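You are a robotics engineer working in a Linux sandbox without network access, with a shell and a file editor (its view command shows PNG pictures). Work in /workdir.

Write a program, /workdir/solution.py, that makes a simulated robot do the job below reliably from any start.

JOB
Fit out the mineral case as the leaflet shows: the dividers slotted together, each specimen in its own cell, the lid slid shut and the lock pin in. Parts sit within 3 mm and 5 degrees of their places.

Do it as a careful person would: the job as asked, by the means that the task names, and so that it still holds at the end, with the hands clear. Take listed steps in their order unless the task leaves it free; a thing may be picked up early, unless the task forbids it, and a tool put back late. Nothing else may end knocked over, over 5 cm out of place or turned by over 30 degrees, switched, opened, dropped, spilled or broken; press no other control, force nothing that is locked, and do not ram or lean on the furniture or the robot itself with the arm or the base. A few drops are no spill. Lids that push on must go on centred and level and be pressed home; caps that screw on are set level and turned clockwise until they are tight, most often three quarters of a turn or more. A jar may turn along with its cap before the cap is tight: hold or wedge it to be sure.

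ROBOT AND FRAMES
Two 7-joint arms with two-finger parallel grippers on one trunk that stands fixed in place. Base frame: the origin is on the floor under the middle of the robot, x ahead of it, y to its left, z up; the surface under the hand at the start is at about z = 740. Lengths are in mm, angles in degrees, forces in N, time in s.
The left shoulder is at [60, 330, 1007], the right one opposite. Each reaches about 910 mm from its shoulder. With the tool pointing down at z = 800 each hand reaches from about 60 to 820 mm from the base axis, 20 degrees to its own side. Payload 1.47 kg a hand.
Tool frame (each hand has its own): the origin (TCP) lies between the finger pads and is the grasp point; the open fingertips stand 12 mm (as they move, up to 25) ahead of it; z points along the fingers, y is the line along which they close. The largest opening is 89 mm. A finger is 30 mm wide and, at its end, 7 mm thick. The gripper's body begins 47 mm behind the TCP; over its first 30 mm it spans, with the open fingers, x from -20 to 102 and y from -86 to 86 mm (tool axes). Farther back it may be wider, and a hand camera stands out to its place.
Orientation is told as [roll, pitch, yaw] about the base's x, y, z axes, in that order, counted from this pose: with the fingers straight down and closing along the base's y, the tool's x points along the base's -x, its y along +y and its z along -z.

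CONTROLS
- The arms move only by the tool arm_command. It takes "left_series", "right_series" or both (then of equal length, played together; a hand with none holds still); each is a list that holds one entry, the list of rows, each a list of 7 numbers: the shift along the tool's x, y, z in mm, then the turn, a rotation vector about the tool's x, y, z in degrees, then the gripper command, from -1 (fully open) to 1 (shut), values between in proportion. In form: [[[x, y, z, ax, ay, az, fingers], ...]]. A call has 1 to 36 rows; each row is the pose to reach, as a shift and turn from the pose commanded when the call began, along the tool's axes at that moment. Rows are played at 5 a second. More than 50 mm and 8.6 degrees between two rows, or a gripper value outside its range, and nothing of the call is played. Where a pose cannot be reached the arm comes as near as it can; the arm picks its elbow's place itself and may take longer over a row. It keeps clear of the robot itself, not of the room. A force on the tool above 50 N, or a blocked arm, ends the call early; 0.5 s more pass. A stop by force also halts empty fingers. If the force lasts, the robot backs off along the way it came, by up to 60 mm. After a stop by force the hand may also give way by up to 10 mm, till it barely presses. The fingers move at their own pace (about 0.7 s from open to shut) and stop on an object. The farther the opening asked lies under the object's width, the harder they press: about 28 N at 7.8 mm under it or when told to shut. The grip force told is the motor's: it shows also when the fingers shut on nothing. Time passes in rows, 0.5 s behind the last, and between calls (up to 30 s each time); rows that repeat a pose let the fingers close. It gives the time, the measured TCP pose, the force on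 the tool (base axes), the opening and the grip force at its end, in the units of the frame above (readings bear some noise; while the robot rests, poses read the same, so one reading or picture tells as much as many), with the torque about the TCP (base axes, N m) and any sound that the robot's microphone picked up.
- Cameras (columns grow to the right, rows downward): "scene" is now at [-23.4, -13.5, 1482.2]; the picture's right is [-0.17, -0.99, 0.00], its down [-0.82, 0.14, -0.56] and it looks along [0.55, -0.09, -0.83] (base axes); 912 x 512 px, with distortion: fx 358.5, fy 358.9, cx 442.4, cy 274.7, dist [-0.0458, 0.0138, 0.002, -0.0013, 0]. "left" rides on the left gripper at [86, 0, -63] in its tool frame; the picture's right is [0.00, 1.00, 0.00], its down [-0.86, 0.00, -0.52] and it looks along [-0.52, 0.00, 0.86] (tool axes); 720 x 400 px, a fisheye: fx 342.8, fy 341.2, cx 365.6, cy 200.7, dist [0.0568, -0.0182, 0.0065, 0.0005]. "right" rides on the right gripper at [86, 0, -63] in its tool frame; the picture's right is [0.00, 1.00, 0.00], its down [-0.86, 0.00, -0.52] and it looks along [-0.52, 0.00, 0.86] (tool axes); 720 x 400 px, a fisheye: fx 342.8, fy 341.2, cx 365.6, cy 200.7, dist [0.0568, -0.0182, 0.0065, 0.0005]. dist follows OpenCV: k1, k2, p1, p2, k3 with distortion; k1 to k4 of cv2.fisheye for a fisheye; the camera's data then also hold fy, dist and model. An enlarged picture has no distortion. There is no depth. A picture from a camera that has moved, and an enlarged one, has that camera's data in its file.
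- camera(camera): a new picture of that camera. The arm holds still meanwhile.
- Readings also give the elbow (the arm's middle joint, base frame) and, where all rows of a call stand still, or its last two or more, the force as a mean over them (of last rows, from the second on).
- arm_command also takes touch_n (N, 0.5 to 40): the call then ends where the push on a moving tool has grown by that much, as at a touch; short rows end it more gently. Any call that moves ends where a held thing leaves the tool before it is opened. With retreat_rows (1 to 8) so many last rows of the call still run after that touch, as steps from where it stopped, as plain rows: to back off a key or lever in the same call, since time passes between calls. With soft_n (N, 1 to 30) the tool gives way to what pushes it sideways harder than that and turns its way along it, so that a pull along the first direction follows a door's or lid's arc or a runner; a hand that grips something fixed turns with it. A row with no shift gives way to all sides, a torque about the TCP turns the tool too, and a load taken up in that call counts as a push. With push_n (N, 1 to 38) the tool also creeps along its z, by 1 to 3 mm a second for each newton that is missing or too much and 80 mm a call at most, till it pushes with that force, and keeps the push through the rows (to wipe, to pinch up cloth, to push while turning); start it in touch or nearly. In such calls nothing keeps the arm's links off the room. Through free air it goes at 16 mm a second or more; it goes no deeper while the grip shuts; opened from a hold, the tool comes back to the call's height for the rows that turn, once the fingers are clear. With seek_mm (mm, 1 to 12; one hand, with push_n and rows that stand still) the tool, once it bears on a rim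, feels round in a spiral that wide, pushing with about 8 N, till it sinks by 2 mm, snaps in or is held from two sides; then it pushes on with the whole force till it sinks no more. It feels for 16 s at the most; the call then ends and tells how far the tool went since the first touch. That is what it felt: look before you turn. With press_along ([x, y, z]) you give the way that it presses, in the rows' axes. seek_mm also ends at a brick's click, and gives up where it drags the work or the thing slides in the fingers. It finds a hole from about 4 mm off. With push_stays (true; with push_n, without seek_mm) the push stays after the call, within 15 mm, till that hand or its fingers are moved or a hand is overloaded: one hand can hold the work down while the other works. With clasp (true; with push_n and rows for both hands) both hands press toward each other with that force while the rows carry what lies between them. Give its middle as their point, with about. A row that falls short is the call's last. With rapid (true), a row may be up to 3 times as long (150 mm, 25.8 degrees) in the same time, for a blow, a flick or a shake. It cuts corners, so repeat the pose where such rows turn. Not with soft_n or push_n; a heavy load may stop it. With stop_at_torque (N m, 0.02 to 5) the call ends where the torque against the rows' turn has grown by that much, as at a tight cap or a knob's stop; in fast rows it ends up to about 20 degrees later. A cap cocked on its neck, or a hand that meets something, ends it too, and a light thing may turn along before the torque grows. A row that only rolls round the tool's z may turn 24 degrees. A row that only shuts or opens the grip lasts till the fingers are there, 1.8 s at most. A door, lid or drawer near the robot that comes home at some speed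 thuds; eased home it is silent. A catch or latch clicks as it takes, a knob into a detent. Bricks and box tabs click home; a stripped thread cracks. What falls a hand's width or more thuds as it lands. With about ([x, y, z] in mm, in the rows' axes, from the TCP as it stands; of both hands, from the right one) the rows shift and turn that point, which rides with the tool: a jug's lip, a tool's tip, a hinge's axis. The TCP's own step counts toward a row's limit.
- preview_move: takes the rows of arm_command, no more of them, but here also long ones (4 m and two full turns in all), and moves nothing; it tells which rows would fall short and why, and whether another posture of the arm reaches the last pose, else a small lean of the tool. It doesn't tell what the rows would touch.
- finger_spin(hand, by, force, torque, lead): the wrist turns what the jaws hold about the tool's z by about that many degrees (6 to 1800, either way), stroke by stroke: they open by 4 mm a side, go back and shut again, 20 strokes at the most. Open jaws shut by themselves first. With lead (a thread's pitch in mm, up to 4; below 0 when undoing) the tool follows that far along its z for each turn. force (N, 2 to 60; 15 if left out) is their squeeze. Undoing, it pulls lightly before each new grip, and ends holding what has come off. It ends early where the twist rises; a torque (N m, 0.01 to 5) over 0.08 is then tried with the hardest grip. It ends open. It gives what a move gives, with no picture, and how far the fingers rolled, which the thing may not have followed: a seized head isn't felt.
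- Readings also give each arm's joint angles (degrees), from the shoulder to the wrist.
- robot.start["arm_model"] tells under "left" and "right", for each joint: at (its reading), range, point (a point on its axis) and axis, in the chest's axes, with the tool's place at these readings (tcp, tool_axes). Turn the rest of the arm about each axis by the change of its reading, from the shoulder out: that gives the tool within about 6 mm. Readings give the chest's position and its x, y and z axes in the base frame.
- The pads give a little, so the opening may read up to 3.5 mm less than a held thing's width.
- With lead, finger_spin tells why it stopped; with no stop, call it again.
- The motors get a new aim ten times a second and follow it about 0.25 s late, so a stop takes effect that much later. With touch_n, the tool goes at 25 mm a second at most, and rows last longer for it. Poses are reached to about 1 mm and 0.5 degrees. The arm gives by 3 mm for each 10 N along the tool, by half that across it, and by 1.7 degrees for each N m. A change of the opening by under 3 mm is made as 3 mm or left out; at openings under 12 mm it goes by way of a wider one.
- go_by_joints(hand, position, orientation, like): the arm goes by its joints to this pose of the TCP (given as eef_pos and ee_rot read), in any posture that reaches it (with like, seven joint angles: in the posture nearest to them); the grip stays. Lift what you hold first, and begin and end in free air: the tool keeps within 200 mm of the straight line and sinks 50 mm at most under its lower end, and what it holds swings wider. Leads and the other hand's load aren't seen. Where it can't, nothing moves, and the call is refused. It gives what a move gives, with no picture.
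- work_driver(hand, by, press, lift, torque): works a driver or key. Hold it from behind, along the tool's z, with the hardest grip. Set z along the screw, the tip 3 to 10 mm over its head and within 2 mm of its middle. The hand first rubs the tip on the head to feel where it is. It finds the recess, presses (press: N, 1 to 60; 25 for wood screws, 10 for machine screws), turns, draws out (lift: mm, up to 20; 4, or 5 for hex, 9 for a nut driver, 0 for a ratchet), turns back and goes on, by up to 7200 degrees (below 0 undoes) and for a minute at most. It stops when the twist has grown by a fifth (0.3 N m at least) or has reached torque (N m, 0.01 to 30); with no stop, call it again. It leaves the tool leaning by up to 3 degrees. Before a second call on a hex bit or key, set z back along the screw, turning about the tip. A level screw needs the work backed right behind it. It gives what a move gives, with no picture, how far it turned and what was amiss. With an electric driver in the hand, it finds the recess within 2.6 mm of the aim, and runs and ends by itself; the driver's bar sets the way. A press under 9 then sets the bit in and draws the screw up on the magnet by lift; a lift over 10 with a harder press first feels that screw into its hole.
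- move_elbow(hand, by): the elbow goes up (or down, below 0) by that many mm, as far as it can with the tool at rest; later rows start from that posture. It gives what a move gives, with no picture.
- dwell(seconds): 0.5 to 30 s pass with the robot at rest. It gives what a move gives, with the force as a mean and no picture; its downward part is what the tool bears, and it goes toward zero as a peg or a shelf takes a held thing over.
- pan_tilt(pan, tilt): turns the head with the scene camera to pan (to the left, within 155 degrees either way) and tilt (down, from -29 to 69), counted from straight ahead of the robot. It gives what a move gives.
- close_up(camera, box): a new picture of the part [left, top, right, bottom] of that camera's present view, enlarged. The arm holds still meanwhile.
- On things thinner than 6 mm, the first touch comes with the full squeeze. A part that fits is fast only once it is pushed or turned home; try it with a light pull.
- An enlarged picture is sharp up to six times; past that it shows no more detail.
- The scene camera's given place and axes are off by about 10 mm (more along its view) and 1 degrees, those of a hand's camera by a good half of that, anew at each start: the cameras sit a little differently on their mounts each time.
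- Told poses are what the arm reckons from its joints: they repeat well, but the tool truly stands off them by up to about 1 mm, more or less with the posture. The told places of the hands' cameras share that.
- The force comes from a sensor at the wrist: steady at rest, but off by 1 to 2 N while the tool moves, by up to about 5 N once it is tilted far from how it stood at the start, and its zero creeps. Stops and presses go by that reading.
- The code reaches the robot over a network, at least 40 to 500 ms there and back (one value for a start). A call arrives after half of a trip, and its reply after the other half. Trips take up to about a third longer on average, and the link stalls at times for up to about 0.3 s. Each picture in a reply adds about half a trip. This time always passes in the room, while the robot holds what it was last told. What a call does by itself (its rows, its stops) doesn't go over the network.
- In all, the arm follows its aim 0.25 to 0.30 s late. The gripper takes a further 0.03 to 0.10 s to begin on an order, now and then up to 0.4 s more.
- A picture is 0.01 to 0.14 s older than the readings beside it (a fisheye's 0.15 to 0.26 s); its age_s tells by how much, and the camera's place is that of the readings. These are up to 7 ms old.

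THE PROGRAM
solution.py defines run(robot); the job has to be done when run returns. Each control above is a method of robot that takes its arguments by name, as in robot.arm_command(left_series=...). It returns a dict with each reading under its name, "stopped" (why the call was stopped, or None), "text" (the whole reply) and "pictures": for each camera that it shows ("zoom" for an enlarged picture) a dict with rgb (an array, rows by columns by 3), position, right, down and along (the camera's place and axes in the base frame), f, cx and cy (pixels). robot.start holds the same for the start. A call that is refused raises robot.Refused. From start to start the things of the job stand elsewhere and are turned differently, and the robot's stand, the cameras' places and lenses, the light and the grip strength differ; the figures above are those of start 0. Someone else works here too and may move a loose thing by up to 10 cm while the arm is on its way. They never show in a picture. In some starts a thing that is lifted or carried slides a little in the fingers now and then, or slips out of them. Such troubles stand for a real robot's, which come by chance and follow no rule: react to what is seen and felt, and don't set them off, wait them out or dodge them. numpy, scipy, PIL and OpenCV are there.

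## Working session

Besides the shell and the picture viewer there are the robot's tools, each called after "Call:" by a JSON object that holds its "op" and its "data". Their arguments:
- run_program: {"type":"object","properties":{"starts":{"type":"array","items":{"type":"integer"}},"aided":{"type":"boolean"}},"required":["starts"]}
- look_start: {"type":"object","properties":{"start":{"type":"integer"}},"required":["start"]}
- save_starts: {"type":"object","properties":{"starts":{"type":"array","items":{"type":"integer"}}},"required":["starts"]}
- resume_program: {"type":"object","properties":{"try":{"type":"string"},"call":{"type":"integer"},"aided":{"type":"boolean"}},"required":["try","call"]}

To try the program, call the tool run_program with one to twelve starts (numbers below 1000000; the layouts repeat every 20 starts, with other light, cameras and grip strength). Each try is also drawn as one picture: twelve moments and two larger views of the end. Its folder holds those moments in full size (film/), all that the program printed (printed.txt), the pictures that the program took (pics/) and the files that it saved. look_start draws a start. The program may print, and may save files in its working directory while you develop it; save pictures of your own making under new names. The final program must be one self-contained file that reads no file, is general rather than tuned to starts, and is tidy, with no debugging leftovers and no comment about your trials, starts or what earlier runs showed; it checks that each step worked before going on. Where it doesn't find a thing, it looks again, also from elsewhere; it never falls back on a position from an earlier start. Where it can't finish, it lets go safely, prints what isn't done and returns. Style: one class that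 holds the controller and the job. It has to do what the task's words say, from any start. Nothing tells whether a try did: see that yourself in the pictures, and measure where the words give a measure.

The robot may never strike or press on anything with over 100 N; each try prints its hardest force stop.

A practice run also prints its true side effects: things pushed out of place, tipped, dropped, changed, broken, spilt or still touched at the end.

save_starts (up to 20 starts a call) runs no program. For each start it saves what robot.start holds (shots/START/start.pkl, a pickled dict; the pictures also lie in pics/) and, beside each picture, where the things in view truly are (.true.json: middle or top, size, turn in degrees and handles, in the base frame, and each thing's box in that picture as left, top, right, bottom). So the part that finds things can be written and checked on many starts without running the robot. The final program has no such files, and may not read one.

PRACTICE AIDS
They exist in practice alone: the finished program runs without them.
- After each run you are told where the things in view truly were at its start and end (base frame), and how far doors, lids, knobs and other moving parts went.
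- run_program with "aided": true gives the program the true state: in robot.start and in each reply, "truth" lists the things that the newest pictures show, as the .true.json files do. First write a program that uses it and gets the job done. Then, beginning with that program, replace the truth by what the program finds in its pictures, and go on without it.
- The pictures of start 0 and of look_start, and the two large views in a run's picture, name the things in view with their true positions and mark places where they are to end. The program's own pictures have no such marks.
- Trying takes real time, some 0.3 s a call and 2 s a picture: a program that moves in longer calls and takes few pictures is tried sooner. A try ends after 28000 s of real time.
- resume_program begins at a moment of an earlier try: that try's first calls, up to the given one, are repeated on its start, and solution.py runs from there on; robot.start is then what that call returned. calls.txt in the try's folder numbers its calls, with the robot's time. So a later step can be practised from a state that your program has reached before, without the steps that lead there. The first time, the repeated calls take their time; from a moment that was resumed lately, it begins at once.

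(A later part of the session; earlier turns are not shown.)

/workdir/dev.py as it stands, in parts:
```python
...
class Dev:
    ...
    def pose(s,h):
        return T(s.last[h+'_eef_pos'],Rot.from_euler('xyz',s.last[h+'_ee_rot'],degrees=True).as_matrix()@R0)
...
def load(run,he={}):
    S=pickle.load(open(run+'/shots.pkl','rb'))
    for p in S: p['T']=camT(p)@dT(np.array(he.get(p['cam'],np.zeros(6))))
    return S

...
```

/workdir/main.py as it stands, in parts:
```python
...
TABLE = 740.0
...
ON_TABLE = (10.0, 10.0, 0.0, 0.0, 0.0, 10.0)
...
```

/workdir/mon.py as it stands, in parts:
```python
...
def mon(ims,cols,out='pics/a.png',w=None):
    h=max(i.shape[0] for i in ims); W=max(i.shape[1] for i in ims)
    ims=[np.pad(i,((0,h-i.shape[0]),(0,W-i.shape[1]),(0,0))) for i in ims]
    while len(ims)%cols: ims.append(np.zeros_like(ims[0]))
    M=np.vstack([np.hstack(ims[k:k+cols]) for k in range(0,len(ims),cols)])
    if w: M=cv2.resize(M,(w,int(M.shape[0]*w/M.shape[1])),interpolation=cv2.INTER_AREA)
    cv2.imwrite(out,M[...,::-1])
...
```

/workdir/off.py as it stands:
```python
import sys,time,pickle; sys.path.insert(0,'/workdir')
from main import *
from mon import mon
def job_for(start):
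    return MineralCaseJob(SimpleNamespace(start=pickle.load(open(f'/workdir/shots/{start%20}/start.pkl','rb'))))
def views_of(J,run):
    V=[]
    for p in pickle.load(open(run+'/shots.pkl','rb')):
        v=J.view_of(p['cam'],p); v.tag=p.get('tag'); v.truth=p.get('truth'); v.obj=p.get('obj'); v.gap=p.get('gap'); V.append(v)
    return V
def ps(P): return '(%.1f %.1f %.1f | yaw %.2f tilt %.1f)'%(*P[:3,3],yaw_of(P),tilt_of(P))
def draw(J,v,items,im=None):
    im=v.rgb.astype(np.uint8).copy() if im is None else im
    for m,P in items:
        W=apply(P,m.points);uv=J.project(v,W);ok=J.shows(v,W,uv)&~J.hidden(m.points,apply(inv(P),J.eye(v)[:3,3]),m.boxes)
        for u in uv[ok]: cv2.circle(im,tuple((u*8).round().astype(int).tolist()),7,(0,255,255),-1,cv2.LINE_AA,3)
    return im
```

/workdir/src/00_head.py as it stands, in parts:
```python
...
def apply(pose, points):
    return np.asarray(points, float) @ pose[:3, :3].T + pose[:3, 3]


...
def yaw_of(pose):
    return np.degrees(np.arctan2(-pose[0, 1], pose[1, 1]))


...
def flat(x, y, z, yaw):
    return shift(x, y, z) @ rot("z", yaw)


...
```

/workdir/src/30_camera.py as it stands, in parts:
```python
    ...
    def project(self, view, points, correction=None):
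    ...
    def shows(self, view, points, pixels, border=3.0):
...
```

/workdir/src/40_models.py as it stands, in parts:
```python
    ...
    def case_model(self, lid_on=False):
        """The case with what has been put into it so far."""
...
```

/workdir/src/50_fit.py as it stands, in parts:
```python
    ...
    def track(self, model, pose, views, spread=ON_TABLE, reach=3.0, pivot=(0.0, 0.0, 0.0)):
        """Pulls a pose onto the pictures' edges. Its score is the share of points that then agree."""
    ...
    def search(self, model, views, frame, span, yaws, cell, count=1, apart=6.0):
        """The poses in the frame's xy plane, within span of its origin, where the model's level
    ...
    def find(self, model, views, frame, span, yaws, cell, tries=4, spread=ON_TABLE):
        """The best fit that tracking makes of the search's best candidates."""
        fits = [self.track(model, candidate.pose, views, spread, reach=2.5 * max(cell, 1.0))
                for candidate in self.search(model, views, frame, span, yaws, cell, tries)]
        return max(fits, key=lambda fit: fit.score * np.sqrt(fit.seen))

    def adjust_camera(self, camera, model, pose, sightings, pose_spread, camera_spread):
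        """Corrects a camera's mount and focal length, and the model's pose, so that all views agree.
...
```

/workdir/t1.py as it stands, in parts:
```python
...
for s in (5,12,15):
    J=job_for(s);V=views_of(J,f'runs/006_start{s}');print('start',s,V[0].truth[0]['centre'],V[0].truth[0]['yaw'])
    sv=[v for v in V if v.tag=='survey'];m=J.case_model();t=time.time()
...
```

```bash
cd /workdir && cat dev.py solution.py mon.py; ls runs runs/006_start5 shots/5 shots/5/pics; cat runs/006_start5/calls.txt | head -50
```

```text
import numpy as np, cv2, pickle, json
from scipy.spatial.transform import Rotation as Rot
R0=np.diag([-1.,1,-1])
def Rz(a): return Rot.from_euler('z',a,degrees=True).as_matrix()
def Ry(a): return Rot.from_euler('y',a,degrees=True).as_matrix()
def Rx(a): return Rot.from_euler('x',a,degrees=True).as_matrix()
def T(p,R=np.eye(3)):
    M=np.eye(4);M[:3,:3]=R;M[:3,3]=p;return M
def down(p,yaw,tilt=0): return T(p,Rz(yaw)@R0@Ry(tilt))
inv=np.linalg.inv
def tf(M,P): return np.asarray(P,float)@M[:3,:3].T+M[:3,3]
class Dev:
    def __init__(s,robot):
        s.r=robot; s.last=robot.start; s.cmd={h:s.pose(h) for h in('left','right')}; s.g={'left':-1,'right':-1}; s.shots=[]
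    def pose(s,h):
        return T(s.last[h+'_eef_pos'],Rot.from_euler('xyz',s.last[h+'_ee_rot'],degrees=True).as_matrix()@R0)
    def st(s,h,tag=''):
        l=s.last; print(tag,l['clock'],l[h+'_eef_pos'],l[h+'_ee_rot'],'F',l[h+'_force'],'T',l[h+'_torque'],'gap',l[h+'_finger_gap'],l[h+'_gripper_force'],'q',l[h+'_joint angles'],l['stopped'],[x for x in l['text'].split('\n') if not x.startswith(('left_','right_','chest','head','clock','right joints','left joints'))])
    def rows(s,h,poses,g=None,**kw):
        if g is not None: s.g[h]=g
        A=inv(s.cmd[h]); rows=[]
        for P in poses:
            D=A@P; rows.append([*map(float,D[:3,3]),*map(float,Rot.from_matrix(D[:3,:3]).as_rotvec(degrees=True)),float(s.g[h])])
        s.last=s.r.arm_command(**{h+'_series':[rows]},**kw)
        s.cmd[h]=poses[-1] if not s.last['stopped'] else s.pose(h)
        return s.last
    def go(s,h,P,g=None,step=30,ang=7,hold=1,**kw):
        A=s.cmd[h]; rv=Rot.from_matrix(P[:3,:3]@A[:3,:3].T).as_rotvec()
        n=int(max(1,np.ceil(np.linalg.norm(P[:3,3]-A[:3,3])/step),np.ceil(np.degrees(np.linalg.norm(rv))/ang)))
        L=[T(A[:3,3]+(P[:3,3]-A[:3,3])*k/n,Rot.from_rotvec(rv*k/n).as_matrix()@A[:3,:3]) for k in range(1,n+1)]+[P]*hold
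        for i in range(0,len(L),24):
            s.rows(h,L[i:i+24],g,**kw)
            if s.last['stopped']: break
        return s.last
    def joints(s,h,P,like=None):
        e=Rot.from_matrix(P[:3,:3]@R0.T).as_euler('xyz',degrees=True)
        kw={} if like is None else {'like':[float(v) for v in like]}
        s.last=s.r.go_by_joints(hand=h,position=[float(v) for v in P[:3,3]],orientation=[float(v) for v in e],**kw)
        s.cmd[h]=s.pose(h)
    def shot(s,h,box=None,tag=''):
        r=s.r.camera(camera=h) if box is None else s.r.close_up(camera=h,box=[float(b) for b in box])
        p=dict(r['pictures'][h if box is None else 'zoom']); p['tag']=tag; p['cam']=h
        if h!='scene': p['tool']=s.pose(h); p['gap']=s.last[h+'_finger_gap']; p['q']=s.last[h+'_joint angles']
        p['truth']=r.get('truth')
        s.shots.append(p); return p
    def save(s,name='shots.pkl'): pickle.dump(s.shots,open(name,'wb'))

def camT(p):
    R=np.array([p['right'],p['down'],p['along']],float).T
    U,_,V=np.linalg.svd(R); return T(p['position'],U@V)
def dT(v): return T(v[:3],Rot.from_rotvec(v[3:6],degrees=True).as_matrix())
def projc(p,Q):
    Q=np.asarray(Q,float); z=Q[...,2]; m=p.get('model'); f=p['f']; fy=p.get('fy',f)
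    if m=='fisheye':
        r=np.hypot(Q[...,0],Q[...,1])+1e-12; th=np.arctan2(r,z); k=p['dist']; t2=th*th
        s=th*(1+t2*(k[0]+t2*(k[1]+t2*(k[2]+t2*k[3]))))/r; x,y=Q[...,0]*s,Q[...,1]*s
    else:
        x,y=Q[...,0]/z,Q[...,1]/z
        if m:
            k1,k2,p1,p2,k3=p['dist']; r2=x*x+y*y; s=1+r2*(k1+r2*(k2+r2*k3))
            x,y=x*s+2*p1*x*y+p2*(r2+2*x*x),y*s+p1*(r2+2*y*y)+2*p2*x*y
    return np.stack([x*f+p['cx'],y*fy+p['cy']],-1)
def proj(p,P): return projc(p,tf(inv(p['T']),P))
def raysc(p,uv):
    uv=np.asarray(uv,float).reshape(-1,1,2); K=np.array([[p['f'],0,p['cx']],[0,p.get('fy',p['f']),p['cy']],[0,0,1]]); m=p.get('model')
    if m=='fisheye': xy=cv2.fisheye.undistortPoints(uv,K,np.array(p['dist']))
    else: xy=cv2.undistortPoints(uv,K,np.array(p['dist']) if m else None)
    d=np.c_[xy.reshape(-1,2),np.ones(len(uv))]; return d/np.linalg.norm(d,axis=1)[:,None]
def onplane(p,uv,z):
    d=raysc(p,uv)@p['T'][:3,:3].T; o=p['T'][:3,3]; return o+d*((z-o[2])/d[:,2])[:,None]
def tri(obs):
    A=np.zeros((3,3));b=np.zeros(3)
    for p,uv in obs:
        d=p['T'][:3,:3]@raysc(p,uv)[0]; M=np.eye(3)-np.outer(d,d); A+=M; b+=M@p['T'][:3,3]
    X=np.linalg.solve(A,b); return X,[round(float(np.linalg.norm(proj(p,X)-uv)),1) for p,uv in obs]
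def ortho(p,M,x0,x1,y0,y1,res):
    X,Y=np.meshgrid(np.arange(x0,x1,res),np.arange(y1,y0,-res))
    uv=proj(p,tf(M,np.stack([X,Y,0*X],-1))).astype(np.float32)
    return cv2.remap(p['rgb'],uv[...,0],uv[...,1],cv2.INTER_LINEAR)
def load(run,he={}):
    S=pickle.load(open(run+'/shots.pkl','rb'))
    for p in S: p['T']=camT(p)@dT(np.array(he.get(p['cam'],np.zeros(6))))
    return S

MOUNT=T([86,0,-63],Rot.from_euler('xyz',[-31.1,0,90],degrees=True).as_matrix())
def viewpose(tgt,yaw,tilt,dist):
    P=down([0,0,0],yaw,tilt); C=P@MOUNT; P[:3,3]=np.array(tgt)-C[:3,2]*dist-C[:3,3]; return P
def zoom(d,h,X,half,tag=''):
    p=dict(d.r.start['pictures'][h]); p['T']=d.pose(h)@MOUNT; u=proj(p,np.array(X,float))
    u=np.clip(u,half,np.array([720,400])-half)
    return d.shot(h,[u[0]-half,u[1]-half,u[0]+half,u[1]+half],tag)
import sys,os; sys.path.insert(0,'/workdir')
from dev import *
def szoom(d,X,half,tag):
    p=dict(d.r.start['pictures']['scene']); p['T']=camT(p); u=proj(p,np.array(X,float)); a=half*p['f']/np.linalg.norm(np.array(X)-p['position'])
    return d.shot('scene',[max(0,u[0]-a),max(0,u[1]-a*.56),min(911,u[0]+a),min(511,u[1]+a*.56)],tag)
def run(robot):
    d=Dev(robot)
    d.joints('left',down([200,640,1050],240),[-66,-30,0,132,0,78,-6]); d.st('left')
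    d.joints('right',down([200,-640,1050],120),[-66,-30,0,132,0,78,-6]); d.st('right')
    t=d.shot('scene',None,'whole')['truth']
    for x in (380,640):
        for y in (300,-80,-470): szoom(d,[x,y,740],290,'survey')
    sp=[a for a in t if 'specimen' in a['name']]; c=[a for a in t if 'case' in a['name']][0]
    for h,sy in (('left',330),('right',-330)):
        def roll_go(P,yaw):
            y0=d.yaw
            for k in range(1,5):
                d.cmd[h]=d.pose(h) if k==1 else d.cmd[h]
                if k==1: p0=d.cmd[h][:3,3].copy()
                if abs(yaw-y0)>100 and k==2: d.go(h,down((p0+P)/2,(y0+yaw)/2),step=45,ang=8,hold=0)
            d.go(h,down(P,yaw),step=45,ang=8); d.yaw=yaw
        d.yaw=240 if h=='left' else 120
        if h=='left':
            for P,yaw in (([380,330,1030],270),([430,130,1030],270),([430,200,1030],180)):
                roll_go(np.array(P,float),yaw); d.shot(h,None,'high')
            for a in sp:
                X=np.array(a['centre'])
                if np.hypot(X[0]-60,X[1]-sy)<600 and X[1]>60 and X[0]<c['centre'][0]+110:
                    roll_go(np.array([X[0],X[1],850]),230); p=d.shot(h,[285,130,445,290],'spec'); p['obj']=a
            roll_go(np.array([380,330,1030.]),240); d.joints('left',down([200,640,1050],240),[-66,-30,0,132,0,78,-6])
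        else:
            for P,yaw in (([400,-520,1030],90),([400,-300,1030],90),([430,-200,1030],180)):
                roll_go(np.array(P,float),yaw); d.shot(h,None,'high')
            cx,cy=c['centre'][:2]
            for yaw,z in ((90,940),(180,940),(270,940),(225,880),(135,880)):
                e=Rz(yaw)@[1,0,0]; roll_go(np.array([min(cx,620),cy,z])-e*(0.6*(z+63-770)-86)*.6,yaw); d.shot(h,[150,0,580,340],'case')
            if abs(cx-495)<2:
                for g,yaw in ((.43,180),(.43,90),(.9,180)):
                    d.cmd[h]=d.pose(h); d.go(h,down([400,-100,1150],yaw,-55 if yaw==180 else 0),g,hold=4); szoom(d,tf(d.pose(h),[0,0,-30]),130,'finger')['hand']=d.pose(h)
                    d.st(h); d.last=robot.dwell(seconds=1); d.st(h); p=d.shot(h,None,'fingerview'); print(inv(d.pose(h))@camT(p))
    d.save()
import sys,pickle,cv2,numpy as np
def mon(ims,cols,out='pics/a.png',w=None):
    h=max(i.shape[0] for i in ims); W=max(i.shape[1] for i in ims)
    ims=[np.pad(i,((0,h-i.shape[0]),(0,W-i.shape[1]),(0,0))) for i in ims]
    while len(ims)%cols: ims.append(np.zeros_like(ims[0]))
    M=np.vstack([np.hstack(ims[k:k+cols]) for k in range(0,len(ims),cols)])
    if w: M=cv2.resize(M,(w,int(M.shape[0]*w/M.shape[1])),interpolation=cv2.INTER_AREA)
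    cv2.imwrite(out,M[...,::-1])
if __name__=='__main__':
    S=pickle.load(open(sys.argv[1]+'/shots.pkl','rb'))
    mon([S[int(k)]['rgb'] for k in sys.argv[2].split(',')],int(sys.argv[3]),w=int(sys.argv[4]) if len(sys.argv)>4 else None)
runs:
002_start1
003_start3
004_start5
005_start5
006_start12
006_start15
006_start5

runs/006_start5:
calls.txt
film
film.png
pics
printed.txt
shots.pkl
solution.py

shots/5:
pics
start.pkl

shots/5/pics:
000_left.json
000_left.png
000_left.true.json
000_right.json
000_right.png
000_right.true.json
000_scene.json
000_scene.png
000_scene.true.json
1 3.8 s go_by_joints
2 7.9 s go_by_joints
3 8.4 s camera
4 9.0 s close_up
5 9.6 s close_up
6 10.3 s close_up
7 10.8 s close_up
8 11.4 s close_up
9 12.1 s close_up
10 15.1 s arm_command
11 15.5 s camera
12 17.8 s arm_command
13 18.2 s camera
14 22.0 s arm_command
15 22.4 s camera
16 25.2 s arm_command
17 25.6 s close_up
18 27.8 s arm_command
19 28.2 s close_up
20 30.6 s arm_command
21 31.0 s close_up
22 32.9 s arm_command
23 33.3 s close_up
24 36.4 s arm_command
25 36.8 s close_up
26 39.2 s arm_command
27 39.6 s close_up
28 42.0 s arm_command
29 42.4 s close_up
30 45.0 s arm_command
31 49.0 s go_by_joints
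32 51.3 s arm_command
33 51.7 s camera
34 54.1 s arm_command
35 54.5 s camera
36 58.2 s arm_command
37 58.8 s camera
38 62.5 s arm_command
39 62.9 s close_up
40 66.7 s arm_command
41 67.1 s close_up
42 70.8 s arm_command
43 71.2 s close_up
44 73.8 s arm_command
45 74.2 s close_up
46 78.0 s arm_command
47 78.5 s close_up
48 82.4 s arm_command
49 82.8 s close_up
50 85.0 s dwell
```

View /workdir/start0/pics/000_scene.png

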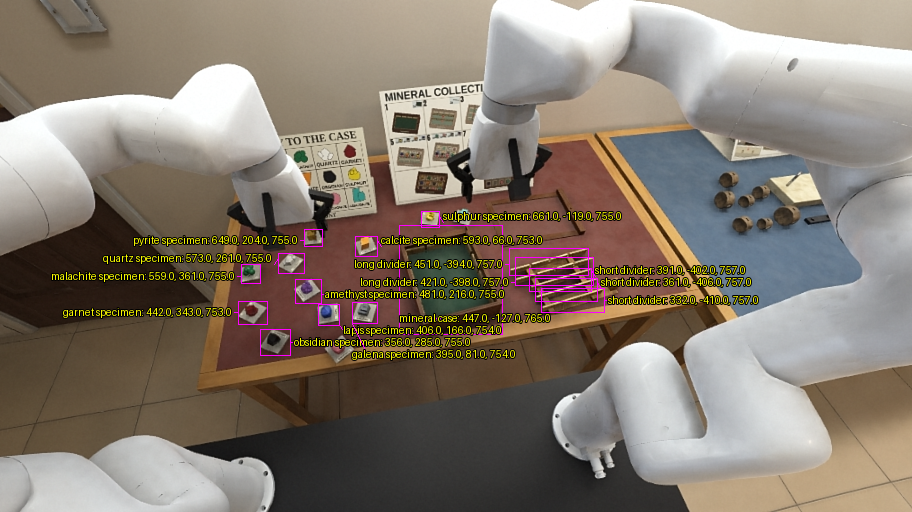

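```bash
cd /workdir && python3 -c "
import pickle
from mon import mon
S=pickle.load(open('runs/006_start5/shots.pkl','rb'))
print([(i,p['tag'],p['rgb'].shape[:2]) for i,p in enumerate(S)])
mon([p['rgb'] for p in S if p['tag']=='survey'],2,w=1600)
"
```

```text
[(0, 'whole', (512, 912)), (1, 'survey', (514, 912)), (2, 'survey', (514, 912)), (3, 'survey', (514, 912)), (4, 'survey', (514, 912)), (5, 'survey', (514, 912)), (6, 'survey', (514, 912)), (7, 'high', (400, 720)), (8, 'high', (400, 720)), (9, 'high', (400, 720)), (10, 'spec', (720, 720)), (11, 'spec', (720, 720)), (12, 'spec', (720, 720)), (13, 'spec', (720, 720)), (14, 'spec', (720, 720)), (15, 'spec', (720, 720)), (16, 'spec', (720, 720)), (17, 'high', (400, 720)), (18, 'high', (400, 720)), (19, 'high', (400, 720)), (20, 'case', (720, 720)), (21, 'case', (720, 720)), (22, 'case', (720, 720)), (23, 'case', (720, 720)), (24, 'case', (720, 720)), (25, 'finger', (514, 912)), (26, 'fingerview', (400, 720)), (27, 'finger', (514, 912)), (28, 'fingerview', (400, 720)), (29, 'finger', (514, 912)), (30, 'fingerview', (400, 720))]
```

View /workdir/pics/a.png

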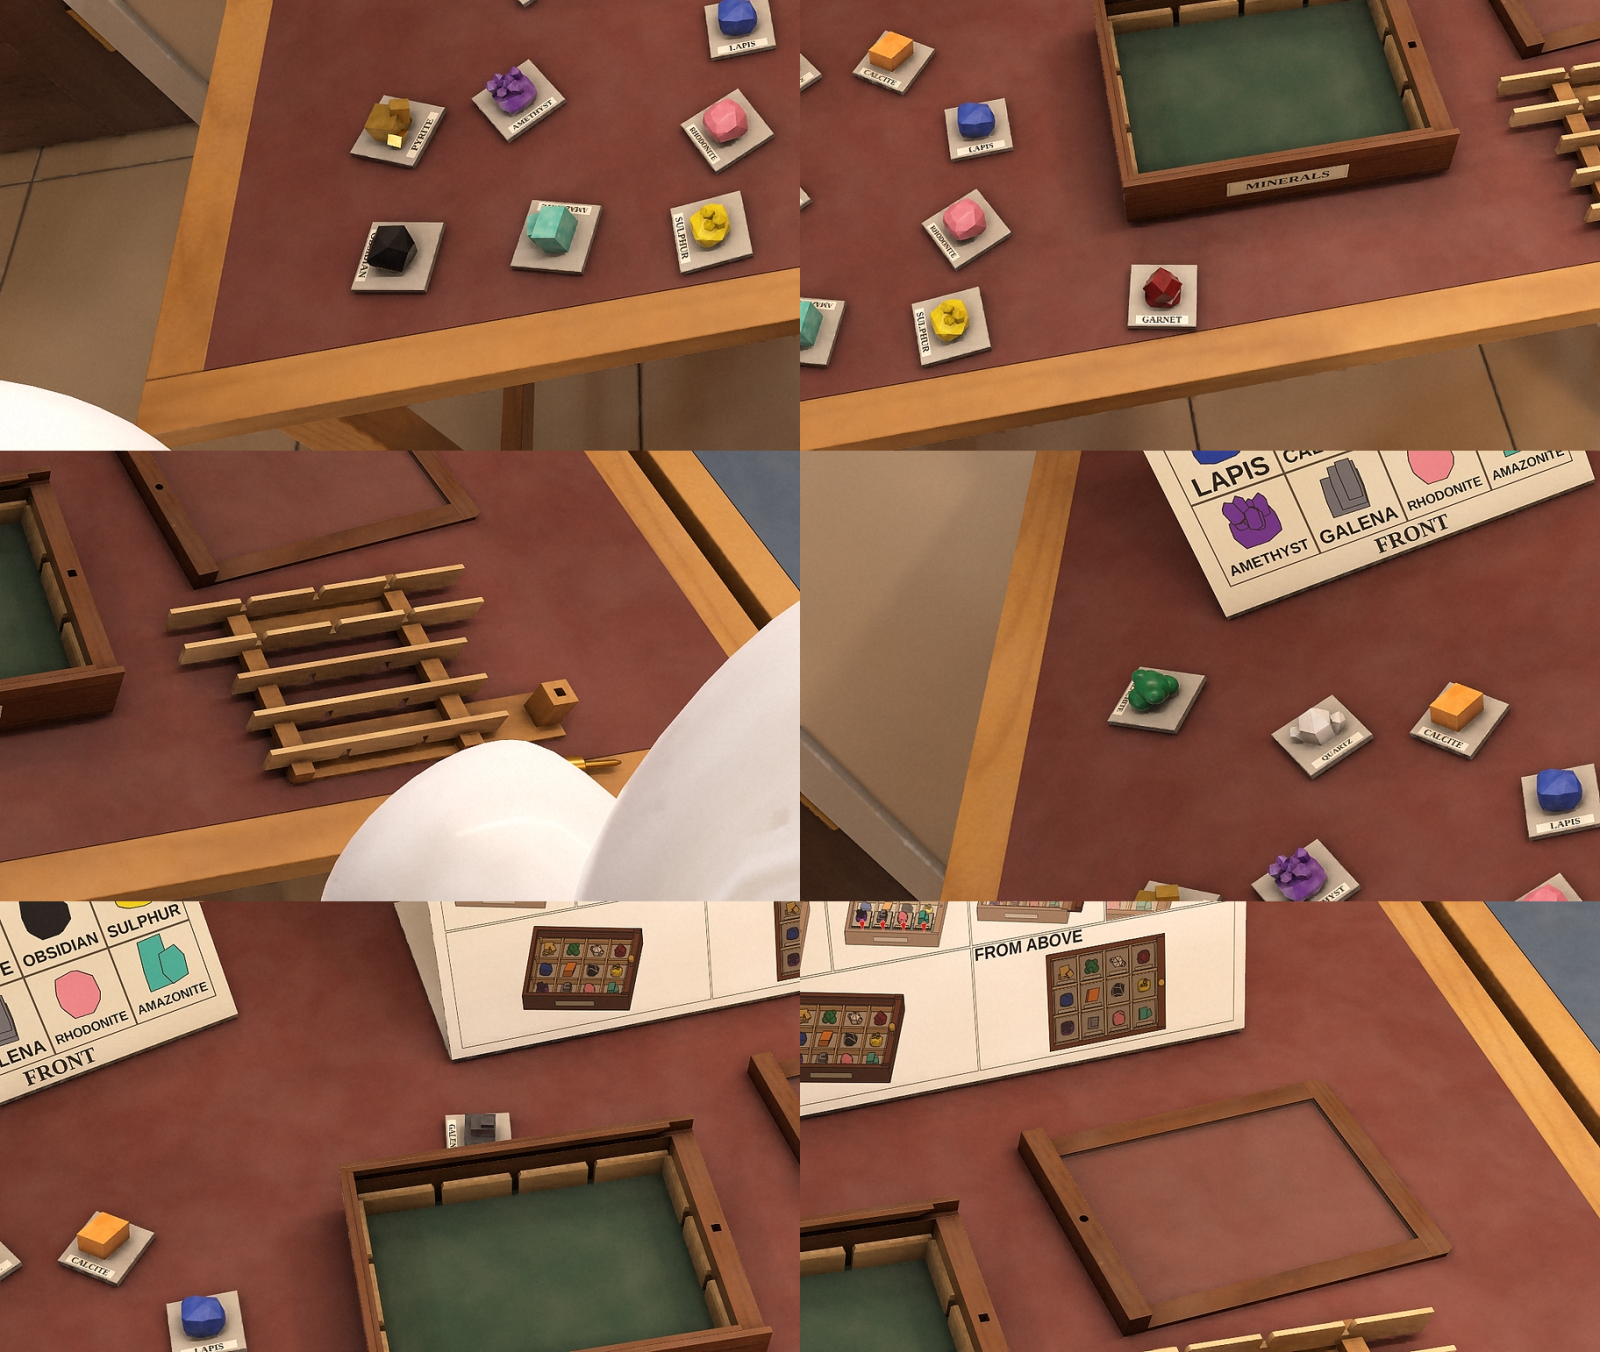

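```bash
cd /workdir && cat > t2.py <<'EOF'
from off import *
for s in (5,12,15):
    J=job_for(s);V=views_of(J,f'runs/006_start{s}');T=V[0].truth
    print('start',s)
    sv=[v for v in V if v.tag=='survey'];m=J.case_model()
    c=T[0]; P=flat(*c['centre'][:2],TABLE,c['yaw'])
    sg=[]
    for v in sv:
        f=J.find(m,[v],P,35,np.arange(-4,4.1,1),2.0,3,(10,10,10,1,1,10)) if J.shows(v,apply(P,m.points),J.project(v,apply(P,m.points))).mean()>0.3 else None
        if f and f.score>0.6: sg.append((v,f.pose)); print(' case',ps(f.pose),round(f.score,2),f.seen)
    J.adjust_camera('scene',m,P,sg,(0,0,0,0,0,0.001),(10,10,15,1,1,1,0.3)); print(J.correction['scene'].round(2))
    t=time.time();m=J.models['specimen']
    C=J.search(m,sv,flat(540,50,TABLE,0),(330,480),np.arange(0,90,6),1.5,20,apart=55);print('search',time.time()-t)
    for c in C:
        f=J.track(m,c.pose,sv,ON_TABLE,3)
        near=min((a for a in T if 'specimen' in a['name']),key=lambda a:norm(np.array(a['centre'][:2])-f.pose[:2,3]))
        d=np.array(near['centre'][:2])-f.pose[:2,3]
        print('  ',round(c.match,2),ps(f.pose),round(f.score,2),f.seen,(near['name'],d.round(1),round((near['yaw']-yaw_of(f.pose)+45)%90-45,1)) if norm(d)<20 else '')
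    for k in ('long','short','lid'):
        t=time.time();m=J.models[k]
        C=J.search(m,sv,flat(500,-450,TABLE+(0 if k=='lid' else 7),0),(300,250),np.arange(0,360 if k=='lid' else 180,2 if k=='lid' else 1),2.0 if k=='lid' else 1.5,6,apart=15);print(k,'search',time.time()-t)
        for c in C:
            f=J.track(m,c.pose,sv,ON_TABLE,3); print('  ',round(c.match,2),ps(c.pose),ps(f.pose),round(f.score,2),f.seen)
    print([(a['name'],a['centre'],a['yaw']) for a in T if 'divider' in a['name']])
EOF
python3 t2.py
```

```text
start 5
 case (485.5 -152.0 733.1 | yaw -90.42 tilt 0.5) 0.95 300
 case (489.8 -154.0 727.5 | yaw -90.25 tilt 0.5) 0.97 174
 case (485.5 -152.1 732.9 | yaw -90.43 tilt 0.5) 0.92 377
[ 7.79 -4.34  0.14  0.51 -0.23 -0.39 -0.  ]
search 0.3836956024169922
   0.88 (344.0 95.4 740.0 | yaw 6.07 tilt 0.0) 1.0 232 ('sulphur specimen', array([-1. , -0.4]), np.float64(-0.1))
   0.88 (339.5 -51.9 740.0 | yaw 78.97 tilt 0.0) 1.0 116 ('garnet specimen', array([-0.5, -0.1]), np.float64(0.0))
   0.86 (364.1 297.2 740.0 | yaw 79.13 tilt 0.0) 1.0 116 ('obsidian specimen', array([-1.1, -1.2]), np.float64(-0.1))
   0.86 (586.5 218.1 740.0 | yaw 34.76 tilt 0.0) 1.0 140 ('quartz specimen', array([-1.5, -1.1]), np.float64(0.2))
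   0.86 (359.5 195.9 740.0 | yaw 74.26 tilt 0.0) 1.0 171 
   0.85 (419.0 80.4 740.0 | yaw 28.11 tilt 0.0) 1.0 217 
   0.82 (505.0 65.8 740.0 | yaw 3.03 tilt 0.0) 1.0 314 ('lapis specimen', array([-1. , -0.8]), np.float64(-0.0))
   0.81 (583.2 128.2 740.0 | yaw 55.10 tilt 0.0) 0.97 261 ('calcite specimen', array([-1.2, -0.2]), np.float64(-0.1))
   0.78 (638.0 327.8 740.0 | yaw 69.76 tilt 0.0) 1.0 87 ('malachite specimen', array([-1. , -0.8]), np.float64(0.2))
   0.77 (471.0 224.5 740.0 | yaw 34.13 tilt 0.0) 1.0 159 ('amethyst specimen', array([-1. , -0.5]), np.float64(-0.1))
   0.72 (460.7 306.0 740.0 | yaw 66.88 tilt 0.0) 0.98 130 ('pyrite specimen', array([-0.7, -1. ]), np.float64(0.1))
   0.47 (641.9 -140.6 740.0 | yaw 82.65 tilt 0.0) 0.53 100 ('galena specimen', array([-9.9,  0.6]), np.float64(-0.6))
   0.47 (848.1 319.3 740.0 | yaw 21.54 tilt 0.0) 0.73 95 
   0.44 (851.2 156.5 740.0 | yaw 15.14 tilt 0.0) 0.37 150 
   0.44 (740.3 -154.4 740.0 | yaw 4.82 tilt 0.0) 0.58 99 
   0.43 (813.6 268.8 740.0 | yaw 18.30 tilt 0.0) 0.49 100 
   0.43 (453.7 -429.7 740.0 | yaw -0.83 tilt 0.0) 0.5 139 
   0.43 (758.8 199.3 740.0 | yaw 19.37 tilt 0.0) 0.65 154 
   0.42 (453.6 -374.6 740.0 | yaw -0.24 tilt 0.0) 0.41 198 
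   0.42 (804.8 -272.9 740.0 | yaw 76.78 tilt 0.0) 0.47 200 
long search 1.0722572803497314
   0.84 (459.5 -444.0 747.0 | yaw 90.00 tilt 0.0) (460.0 -444.4 747.0 | yaw 89.99 tilt 0.0) 1.0 323
   0.83 (429.5 -444.0 747.0 | yaw 90.00 tilt 0.0) (430.0 -444.4 747.0 | yaw 90.02 tilt 0.0) 1.0 207
   0.58 (459.5 -385.5 747.0 | yaw 90.00 tilt 0.0) (460.0 -385.4 747.0 | yaw 89.97 tilt 0.0) 0.59 358
   0.54 (429.5 -390.0 747.0 | yaw 91.00 tilt 0.0) (430.0 -390.5 747.0 | yaw 90.01 tilt 0.0) 0.53 267
   0.54 (341.0 -469.5 747.0 | yaw 91.00 tilt 0.0) (340.0 -471.3 747.0 | yaw 90.04 tilt 0.0) 0.66 167
   0.53 (461.0 -499.5 747.0 | yaw 91.00 tilt 0.0) (460.0 -498.3 747.0 | yaw 90.02 tilt 0.0) 0.65 323
short search 0.9134657382965088
   0.86 (369.5 -444.0 747.0 | yaw 90.00 tilt 0.0) (370.0 -444.3 747.0 | yaw 90.01 tilt 0.0) 1.0 140
   0.86 (399.5 -444.0 747.0 | yaw 90.00 tilt 0.0) (400.0 -444.3 747.0 | yaw 90.01 tilt 0.0) 1.0 148
   0.82 (339.5 -444.0 747.0 | yaw 90.00 tilt 0.0) (340.0 -444.3 747.0 | yaw 90.02 tilt 0.0) 1.0 133
   0.79 (459.5 -472.5 747.0 | yaw 90.00 tilt 0.0) (460.0 -471.5 747.0 | yaw 90.02 tilt 0.0) 0.88 255
   0.76 (429.5 -472.5 747.0 | yaw 90.00 tilt 0.0) (430.0 -473.3 747.0 | yaw 90.02 tilt 0.0) 0.82 141
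   0.74 (459.5 -415.5 747.0 | yaw 90.00 tilt 0.0) (460.0 -417.3 747.0 | yaw 89.98 tilt 0.0) 0.86 257
lid search 1.1720473766326904
   0.8 (592.0 -482.0 740.0 | yaw 96.00 tilt 0.0) (591.8 -482.3 740.0 | yaw 96.16 tilt 0.0) 0.88 641
   0.66 (590.0 -466.0 740.0 | yaw -84.00 tilt 0.0) (590.2 -467.3 740.0 | yaw -83.84 tilt 0.0) 0.57 601
   0.63 (590.0 -466.0 740.0 | yaw 98.00 tilt 0.0) (590.1 -466.4 740.0 | yaw 96.17 tilt 0.0) 0.66 697
   0.57 (576.0 -484.0 740.0 | yaw 96.00 tilt 0.0) (575.2 -484.1 740.0 | yaw 96.17 tilt 0.0) 0.7 650
   0.57 (592.0 -482.0 740.0 | yaw -84.00 tilt 0.0) (591.9 -483.4 740.0 | yaw -83.85 tilt 0.0) 0.55 566
   0.56 (568.0 -470.0 740.0 | yaw 96.00 tilt 0.0) (571.2 -468.5 740.0 | yaw 96.17 tilt 0.0) 0.51 689
[('short divider', [340.0, -445.0, 757.0], -90.0), ('short divider', [370.0, -445.0, 757.0], -90.0), ('short divider', [400.0, -445.0, 757.0], -90.0), ('long divider', [430.0, -445.0, 757.0], -90.0), ('long divider', [460.0, -445.0, 757.0], -90.0)]
start 12
 case (562.0 -245.2 737.2 | yaw -177.15 tilt 0.6) 0.98 141
 case (561.7 -245.1 737.7 | yaw -177.15 tilt 0.6) 0.99 185
 case (561.6 -244.8 738.5 | yaw -177.06 tilt 0.6) 0.96 394
 case (561.8 -244.8 738.2 | yaw -177.04 tilt 0.7) 0.95 265
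[  6.24   6.34 -14.96  -0.56  -0.29   0.11   0.12]
search 0.32842516899108887
   0.87 (364.7 -120.2 740.0 | yaw -1.36 tilt 0.0) 1.0 100 ('sulphur specimen', array([0.3, 1.2]), np.float64(-0.6))
   0.87 (303.5 -33.7 740.0 | yaw 73.18 tilt 0.0) 1.0 116 
   0.86 (319.2 47.9 740.0 | yaw 72.36 tilt 0.0) 1.0 157 ('obsidian specimen', array([1.8, 1.1]), np.float64(-0.4))
   0.86 (421.1 37.0 740.0 | yaw 79.72 tilt 0.0) 1.0 144 ('quartz specimen', array([0.9, 1. ]), np.float64(-0.7))
   0.85 (321.0 129.1 740.0 | yaw 50.26 tilt 0.0) 0.97 232 ('malachite specimen', array([3. , 0.9]), np.float64(-0.3))
   0.85 (495.1 -22.0 740.0 | yaw 15.92 tilt 0.0) 1.0 200 
   0.85 (579.2 167.2 740.0 | yaw 71.76 tilt 0.0) 1.0 268 ('galena specimen', array([ 1.8, -1.2]), np.float64(-0.8))
   0.84 (528.2 -99.5 740.0 | yaw 82.65 tilt 0.0) 1.0 202 ('garnet specimen', array([-0.2, -0.5]), np.float64(-0.6))
   0.83 (439.9 235.2 740.0 | yaw 29.98 tilt 0.0) 1.0 154 ('lapis specimen', array([ 3.1, -0.2]), np.float64(0.0))
   0.79 (455.2 152.4 740.0 | yaw 44.05 tilt 0.0) 0.99 288 ('amethyst specimen', array([ 1.8, -0.4]), np.float64(-0.1))
   0.75 (603.5 24.8 740.0 | yaw 71.09 tilt 0.0) 0.99 162 ('calcite specimen', array([ 0.5, -0.8]), np.float64(-0.1))
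   0.75 (496.8 58.2 740.0 | yaw 19.65 tilt 0.0) 1.0 220 ('pyrite specimen', array([ 1.2, -0.2]), np.float64(-0.7))
   0.46 (792.4 57.6 740.0 | yaw 6.43 tilt 0.0) 0.44 101 
   0.45 (837.8 111.8 740.0 | yaw 6.37 tilt 0.0) 0.63 100 
   0.42 (798.3 -11.7 740.0 | yaw 3.46 tilt 0.0) 0.44 100 
   0.42 (731.4 -45.1 740.0 | yaw -0.26 tilt 0.0) 0.46 100 
   0.42 (756.5 -158.8 740.0 | yaw 4.41 tilt 0.0) 0.57 99 
   0.42 (822.3 -277.3 740.0 | yaw 76.87 tilt 0.0) 0.55 131 
   0.41 (843.9 39.8 740.0 | yaw 3.64 tilt 0.0) 0.57 101 
   0.4 (785.2 146.9 740.0 | yaw 4.79 tilt 0.0) 0.33 149 
long search 1.089266300201416
   0.83 (443.0 -472.5 747.0 | yaw 92.00 tilt 0.0) (443.2 -473.2 747.0 | yaw 92.43 tilt 0.0) 1.0 359
   0.83 (413.0 -474.0 747.0 | yaw 92.00 tilt 0.0) (413.2 -474.5 747.0 | yaw 92.42 tilt 0.0) 1.0 308
   0.59 (440.0 -418.5 747.0 | yaw 93.00 tilt 0.0) (440.9 -419.3 747.0 | yaw 92.43 tilt 0.0) 0.67 368
   0.57 (416.0 -529.5 747.0 | yaw 93.00 tilt 0.0) (415.5 -528.5 747.0 | yaw 92.46 tilt 0.0) 0.69 308
   0.57 (446.0 -528.0 747.0 | yaw 93.00 tilt 0.0) (445.5 -527.1 747.0 | yaw 92.46 tilt 0.0) 0.63 325
   0.48 (383.0 -448.5 747.0 | yaw 91.00 tilt 0.0) (382.1 -449.0 747.0 | yaw 92.42 tilt 0.0) 0.6 245
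short search 0.9196228981018066
   0.86 (353.0 -477.0 747.0 | yaw 93.00 tilt 0.0) (353.3 -477.2 747.0 | yaw 92.47 tilt 0.0) 1.0 124
   0.86 (383.0 -475.5 747.0 | yaw 93.00 tilt 0.0) (383.2 -476.0 747.0 | yaw 92.42 tilt 0.0) 1.0 169
   0.79 (444.5 -501.0 747.0 | yaw 93.00 tilt 0.0) (444.3 -500.4 747.0 | yaw 92.46 tilt 0.0) 0.84 257
   0.77 (414.5 -502.5 747.0 | yaw 93.00 tilt 0.0) (414.3 -501.7 747.0 | yaw 92.46 tilt 0.0) 0.9 240
   0.75 (441.5 -445.5 747.0 | yaw 93.00 tilt 0.0) (442.0 -446.0 747.0 | yaw 92.42 tilt 0.0) 0.88 292
   0.75 (411.5 -447.0 747.0 | yaw 93.00 tilt 0.0) (412.1 -447.3 747.0 | yaw 92.40 tilt 0.0) 0.87 240
lid search 1.1480119228363037
   0.77 (606.0 -498.0 740.0 | yaw 78.00 tilt 0.0) (604.6 -497.5 740.0 | yaw 77.31 tilt 0.0) 0.91 520
   0.72 (560.0 -252.0 740.0 | yaw 4.00 tilt 0.0) (561.4 -253.1 740.0 | yaw 2.98 tilt 0.0) 0.6 765
   0.69 (558.0 -236.0 740.0 | yaw 2.00 tilt 0.0) (560.4 -235.0 740.0 | yaw 2.95 tilt 0.0) 0.33 745
   0.68 (558.0 -252.0 740.0 | yaw -178.00 tilt 0.0) (557.6 -253.3 740.0 | yaw -177.03 tilt 0.0) 0.68 835
   0.66 (556.0 -236.0 740.0 | yaw -178.00 tilt 0.0) (556.5 -233.5 740.0 | yaw -176.96 tilt 0.0) 0.53 813
   0.64 (608.0 -482.0 740.0 | yaw 78.00 tilt 0.0) (608.1 -481.9 740.0 | yaw 77.31 tilt 0.0) 0.63 596
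[('short divider', [322.0, -477.0, 757.0], -88.0), ('short divider', [352.0, -476.0, 757.0], -88.0), ('short divider', [382.0, -475.0, 757.0], -88.0), ('long divider', [412.0, -474.0, 757.0], -88.0), ('long divider', [442.0, -473.0, 757.0], -88.0)]
start 15
 case (454.3 -72.8 733.8 | yaw -88.82 tilt 0.2) 0.92 478
 case (454.1 -72.8 733.6 | yaw -88.80 tilt 0.3) 0.91 319
[ 1.33 -4.5  -5.72 -0.08 -0.51 -0.64  0.04]
search 0.30780601501464844
   0.87 (287.6 -165.8 740.0 | yaw 11.98 tilt 0.0) 0.96 157 ('garnet specimen', array([-0.6,  0.8]), np.float64(0.0))
   0.87 (307.6 -20.1 740.0 | yaw 70.94 tilt 0.0) 1.0 116 
   0.86 (454.1 129.0 740.0 | yaw 40.20 tilt 0.0) 0.98 272 ('quartz specimen', array([-0.1,  0. ]), np.float64(-0.2))
   0.85 (350.4 141.3 740.0 | yaw 64.14 tilt 0.0) 1.0 232 ('obsidian specimen', array([ 0.6, -0.3]), np.float64(-0.1))
   0.84 (352.8 250.8 740.0 | yaw 27.56 tilt 0.0) 1.0 101 ('galena specimen', array([0.2, 0.2]), np.float64(-0.6))
   0.82 (613.3 14.1 740.0 | yaw 5.39 tilt 0.0) 1.0 140 ('lapis specimen', array([-1.3, -0.1]), np.float64(-0.4))
   0.82 (260.5 136.3 740.0 | yaw 26.89 tilt 0.0) 1.0 213 ('sulphur specimen', array([0.5, 0.7]), np.float64(0.1))
   0.8 (540.6 138.7 740.0 | yaw 53.33 tilt 0.0) 1.0 367 ('calcite specimen', array([-0.6, -0.7]), np.float64(-0.3))
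   0.75 (411.9 415.3 740.0 | yaw 73.70 tilt 0.0) 0.99 99 ('pyrite specimen', array([ 1.1, -0.3]), np.float64(0.3))
   0.73 (612.9 369.0 740.0 | yaw 62.56 tilt 0.0) 1.0 99 ('malachite specimen', array([ 1.1, -1. ]), np.float64(-0.6))
   0.72 (497.2 381.4 740.0 | yaw 52.29 tilt 0.0) 0.85 187 ('amethyst specimen', array([ 0.8, -0.4]), np.float64(-0.3))
   0.63 (601.6 -130.7 740.0 | yaw 2.39 tilt 0.0) 0.81 136 
   0.5 (790.1 -68.5 740.0 | yaw 76.63 tilt 0.0) 0.57 99 
   0.5 (386.4 -377.4 740.0 | yaw -0.96 tilt 0.0) 0.48 149 
   0.47 (711.8 86.8 740.0 | yaw 6.13 tilt 0.0) 0.65 200 
   0.45 (724.4 7.0 740.0 | yaw 2.32 tilt 0.0) 0.58 100 
   0.44 (367.6 -353.9 740.0 | yaw 87.85 tilt 0.0) 0.61 161 
   0.44 (388.6 -321.8 740.0 | yaw -2.42 tilt 0.0) 0.48 200 
   0.42 (732.7 -306.0 740.0 | yaw 1.54 tilt 0.0) 0.57 196 
   0.41 (408.9 34.9 740.0 | yaw 2.08 tilt 0.0) 0.71 144 
long search 1.1111626625061035
   0.81 (393.5 -393.0 747.0 | yaw 88.00 tilt 0.0) (392.9 -393.7 747.0 | yaw 87.90 tilt 0.0) 1.0 220
   0.8 (363.5 -393.0 747.0 | yaw 88.00 tilt 0.0) (362.9 -392.5 747.0 | yaw 87.90 tilt 0.0) 0.97 214
   0.57 (365.0 -334.5 747.0 | yaw 88.00 tilt 0.0) (365.0 -333.8 747.0 | yaw 87.88 tilt 0.0) 0.59 253
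   0.54 (360.5 -448.5 747.0 | yaw 87.00 tilt 0.0) (360.7 -451.4 747.0 | yaw 87.92 tilt 0.0) 0.68 176
   0.53 (390.5 -448.5 747.0 | yaw 87.00 tilt 0.0) (390.9 -447.9 747.0 | yaw 87.91 tilt 0.0) 0.66 184
   0.52 (362.0 -411.0 747.0 | yaw 87.00 tilt 0.0) (362.3 -409.8 747.0 | yaw 87.90 tilt 0.0) 0.67 201
short search 0.89839768409729
   0.84 (333.5 -391.5 747.0 | yaw 88.00 tilt 0.0) (332.9 -391.2 747.0 | yaw 87.89 tilt 0.0) 0.95 158
   0.77 (362.0 -421.5 747.0 | yaw 88.00 tilt 0.0) (361.8 -421.9 747.0 | yaw 87.92 tilt 0.0) 0.88 144
   0.77 (392.0 -421.5 747.0 | yaw 88.00 tilt 0.0) (391.8 -422.6 747.0 | yaw 87.91 tilt 0.0) 0.89 149
   0.73 (363.5 -361.5 747.0 | yaw 88.00 tilt 0.0) (364.0 -360.8 747.0 | yaw 87.88 tilt 0.0) 0.85 184
   0.73 (393.5 -363.0 747.0 | yaw 88.00 tilt 0.0) (394.1 -361.9 747.0 | yaw 87.89 tilt 0.0) 0.82 190
   0.64 (303.5 -390.0 747.0 | yaw 89.00 tilt 0.0) (302.9 -390.1 747.0 | yaw 87.89 tilt 0.0) 0.81 153
lid search 1.1856870651245117
   0.77 (560.0 -402.0 740.0 | yaw -70.00 tilt 0.0) (559.7 -402.8 740.0 | yaw -69.57 tilt 0.0) 0.77 656
   0.7 (554.0 -386.0 740.0 | yaw -70.00 tilt 0.0) (553.5 -386.0 740.0 | yaw -69.59 tilt 0.0) 0.56 685
   0.64 (560.0 -402.0 740.0 | yaw 110.00 tilt 0.0) (558.4 -399.4 740.0 | yaw 110.42 tilt 0.0) 0.69 809
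   0.55 (544.0 -408.0 740.0 | yaw -70.00 tilt 0.0) (544.1 -408.7 740.0 | yaw -69.58 tilt 0.0) 0.69 651
   0.54 (540.0 -392.0 740.0 | yaw -70.00 tilt 0.0) (538.5 -393.6 740.0 | yaw -69.59 tilt 0.0) 0.46 679
   0.53 (554.0 -386.0 740.0 | yaw 110.00 tilt 0.0) (552.9 -384.4 740.0 | yaw 110.43 tilt 0.0) 0.58 844
[('short divider', [272.0, -388.0, 757.0], -92.0), ('short divider', [302.0, -390.0, 757.0], -92.0), ('short divider', [332.0, -391.0, 757.0], -92.0), ('long divider', [362.0, -392.0, 757.0], -92.0), ('long divider', [392.0, -393.0, 757.0], -92.0)]
```

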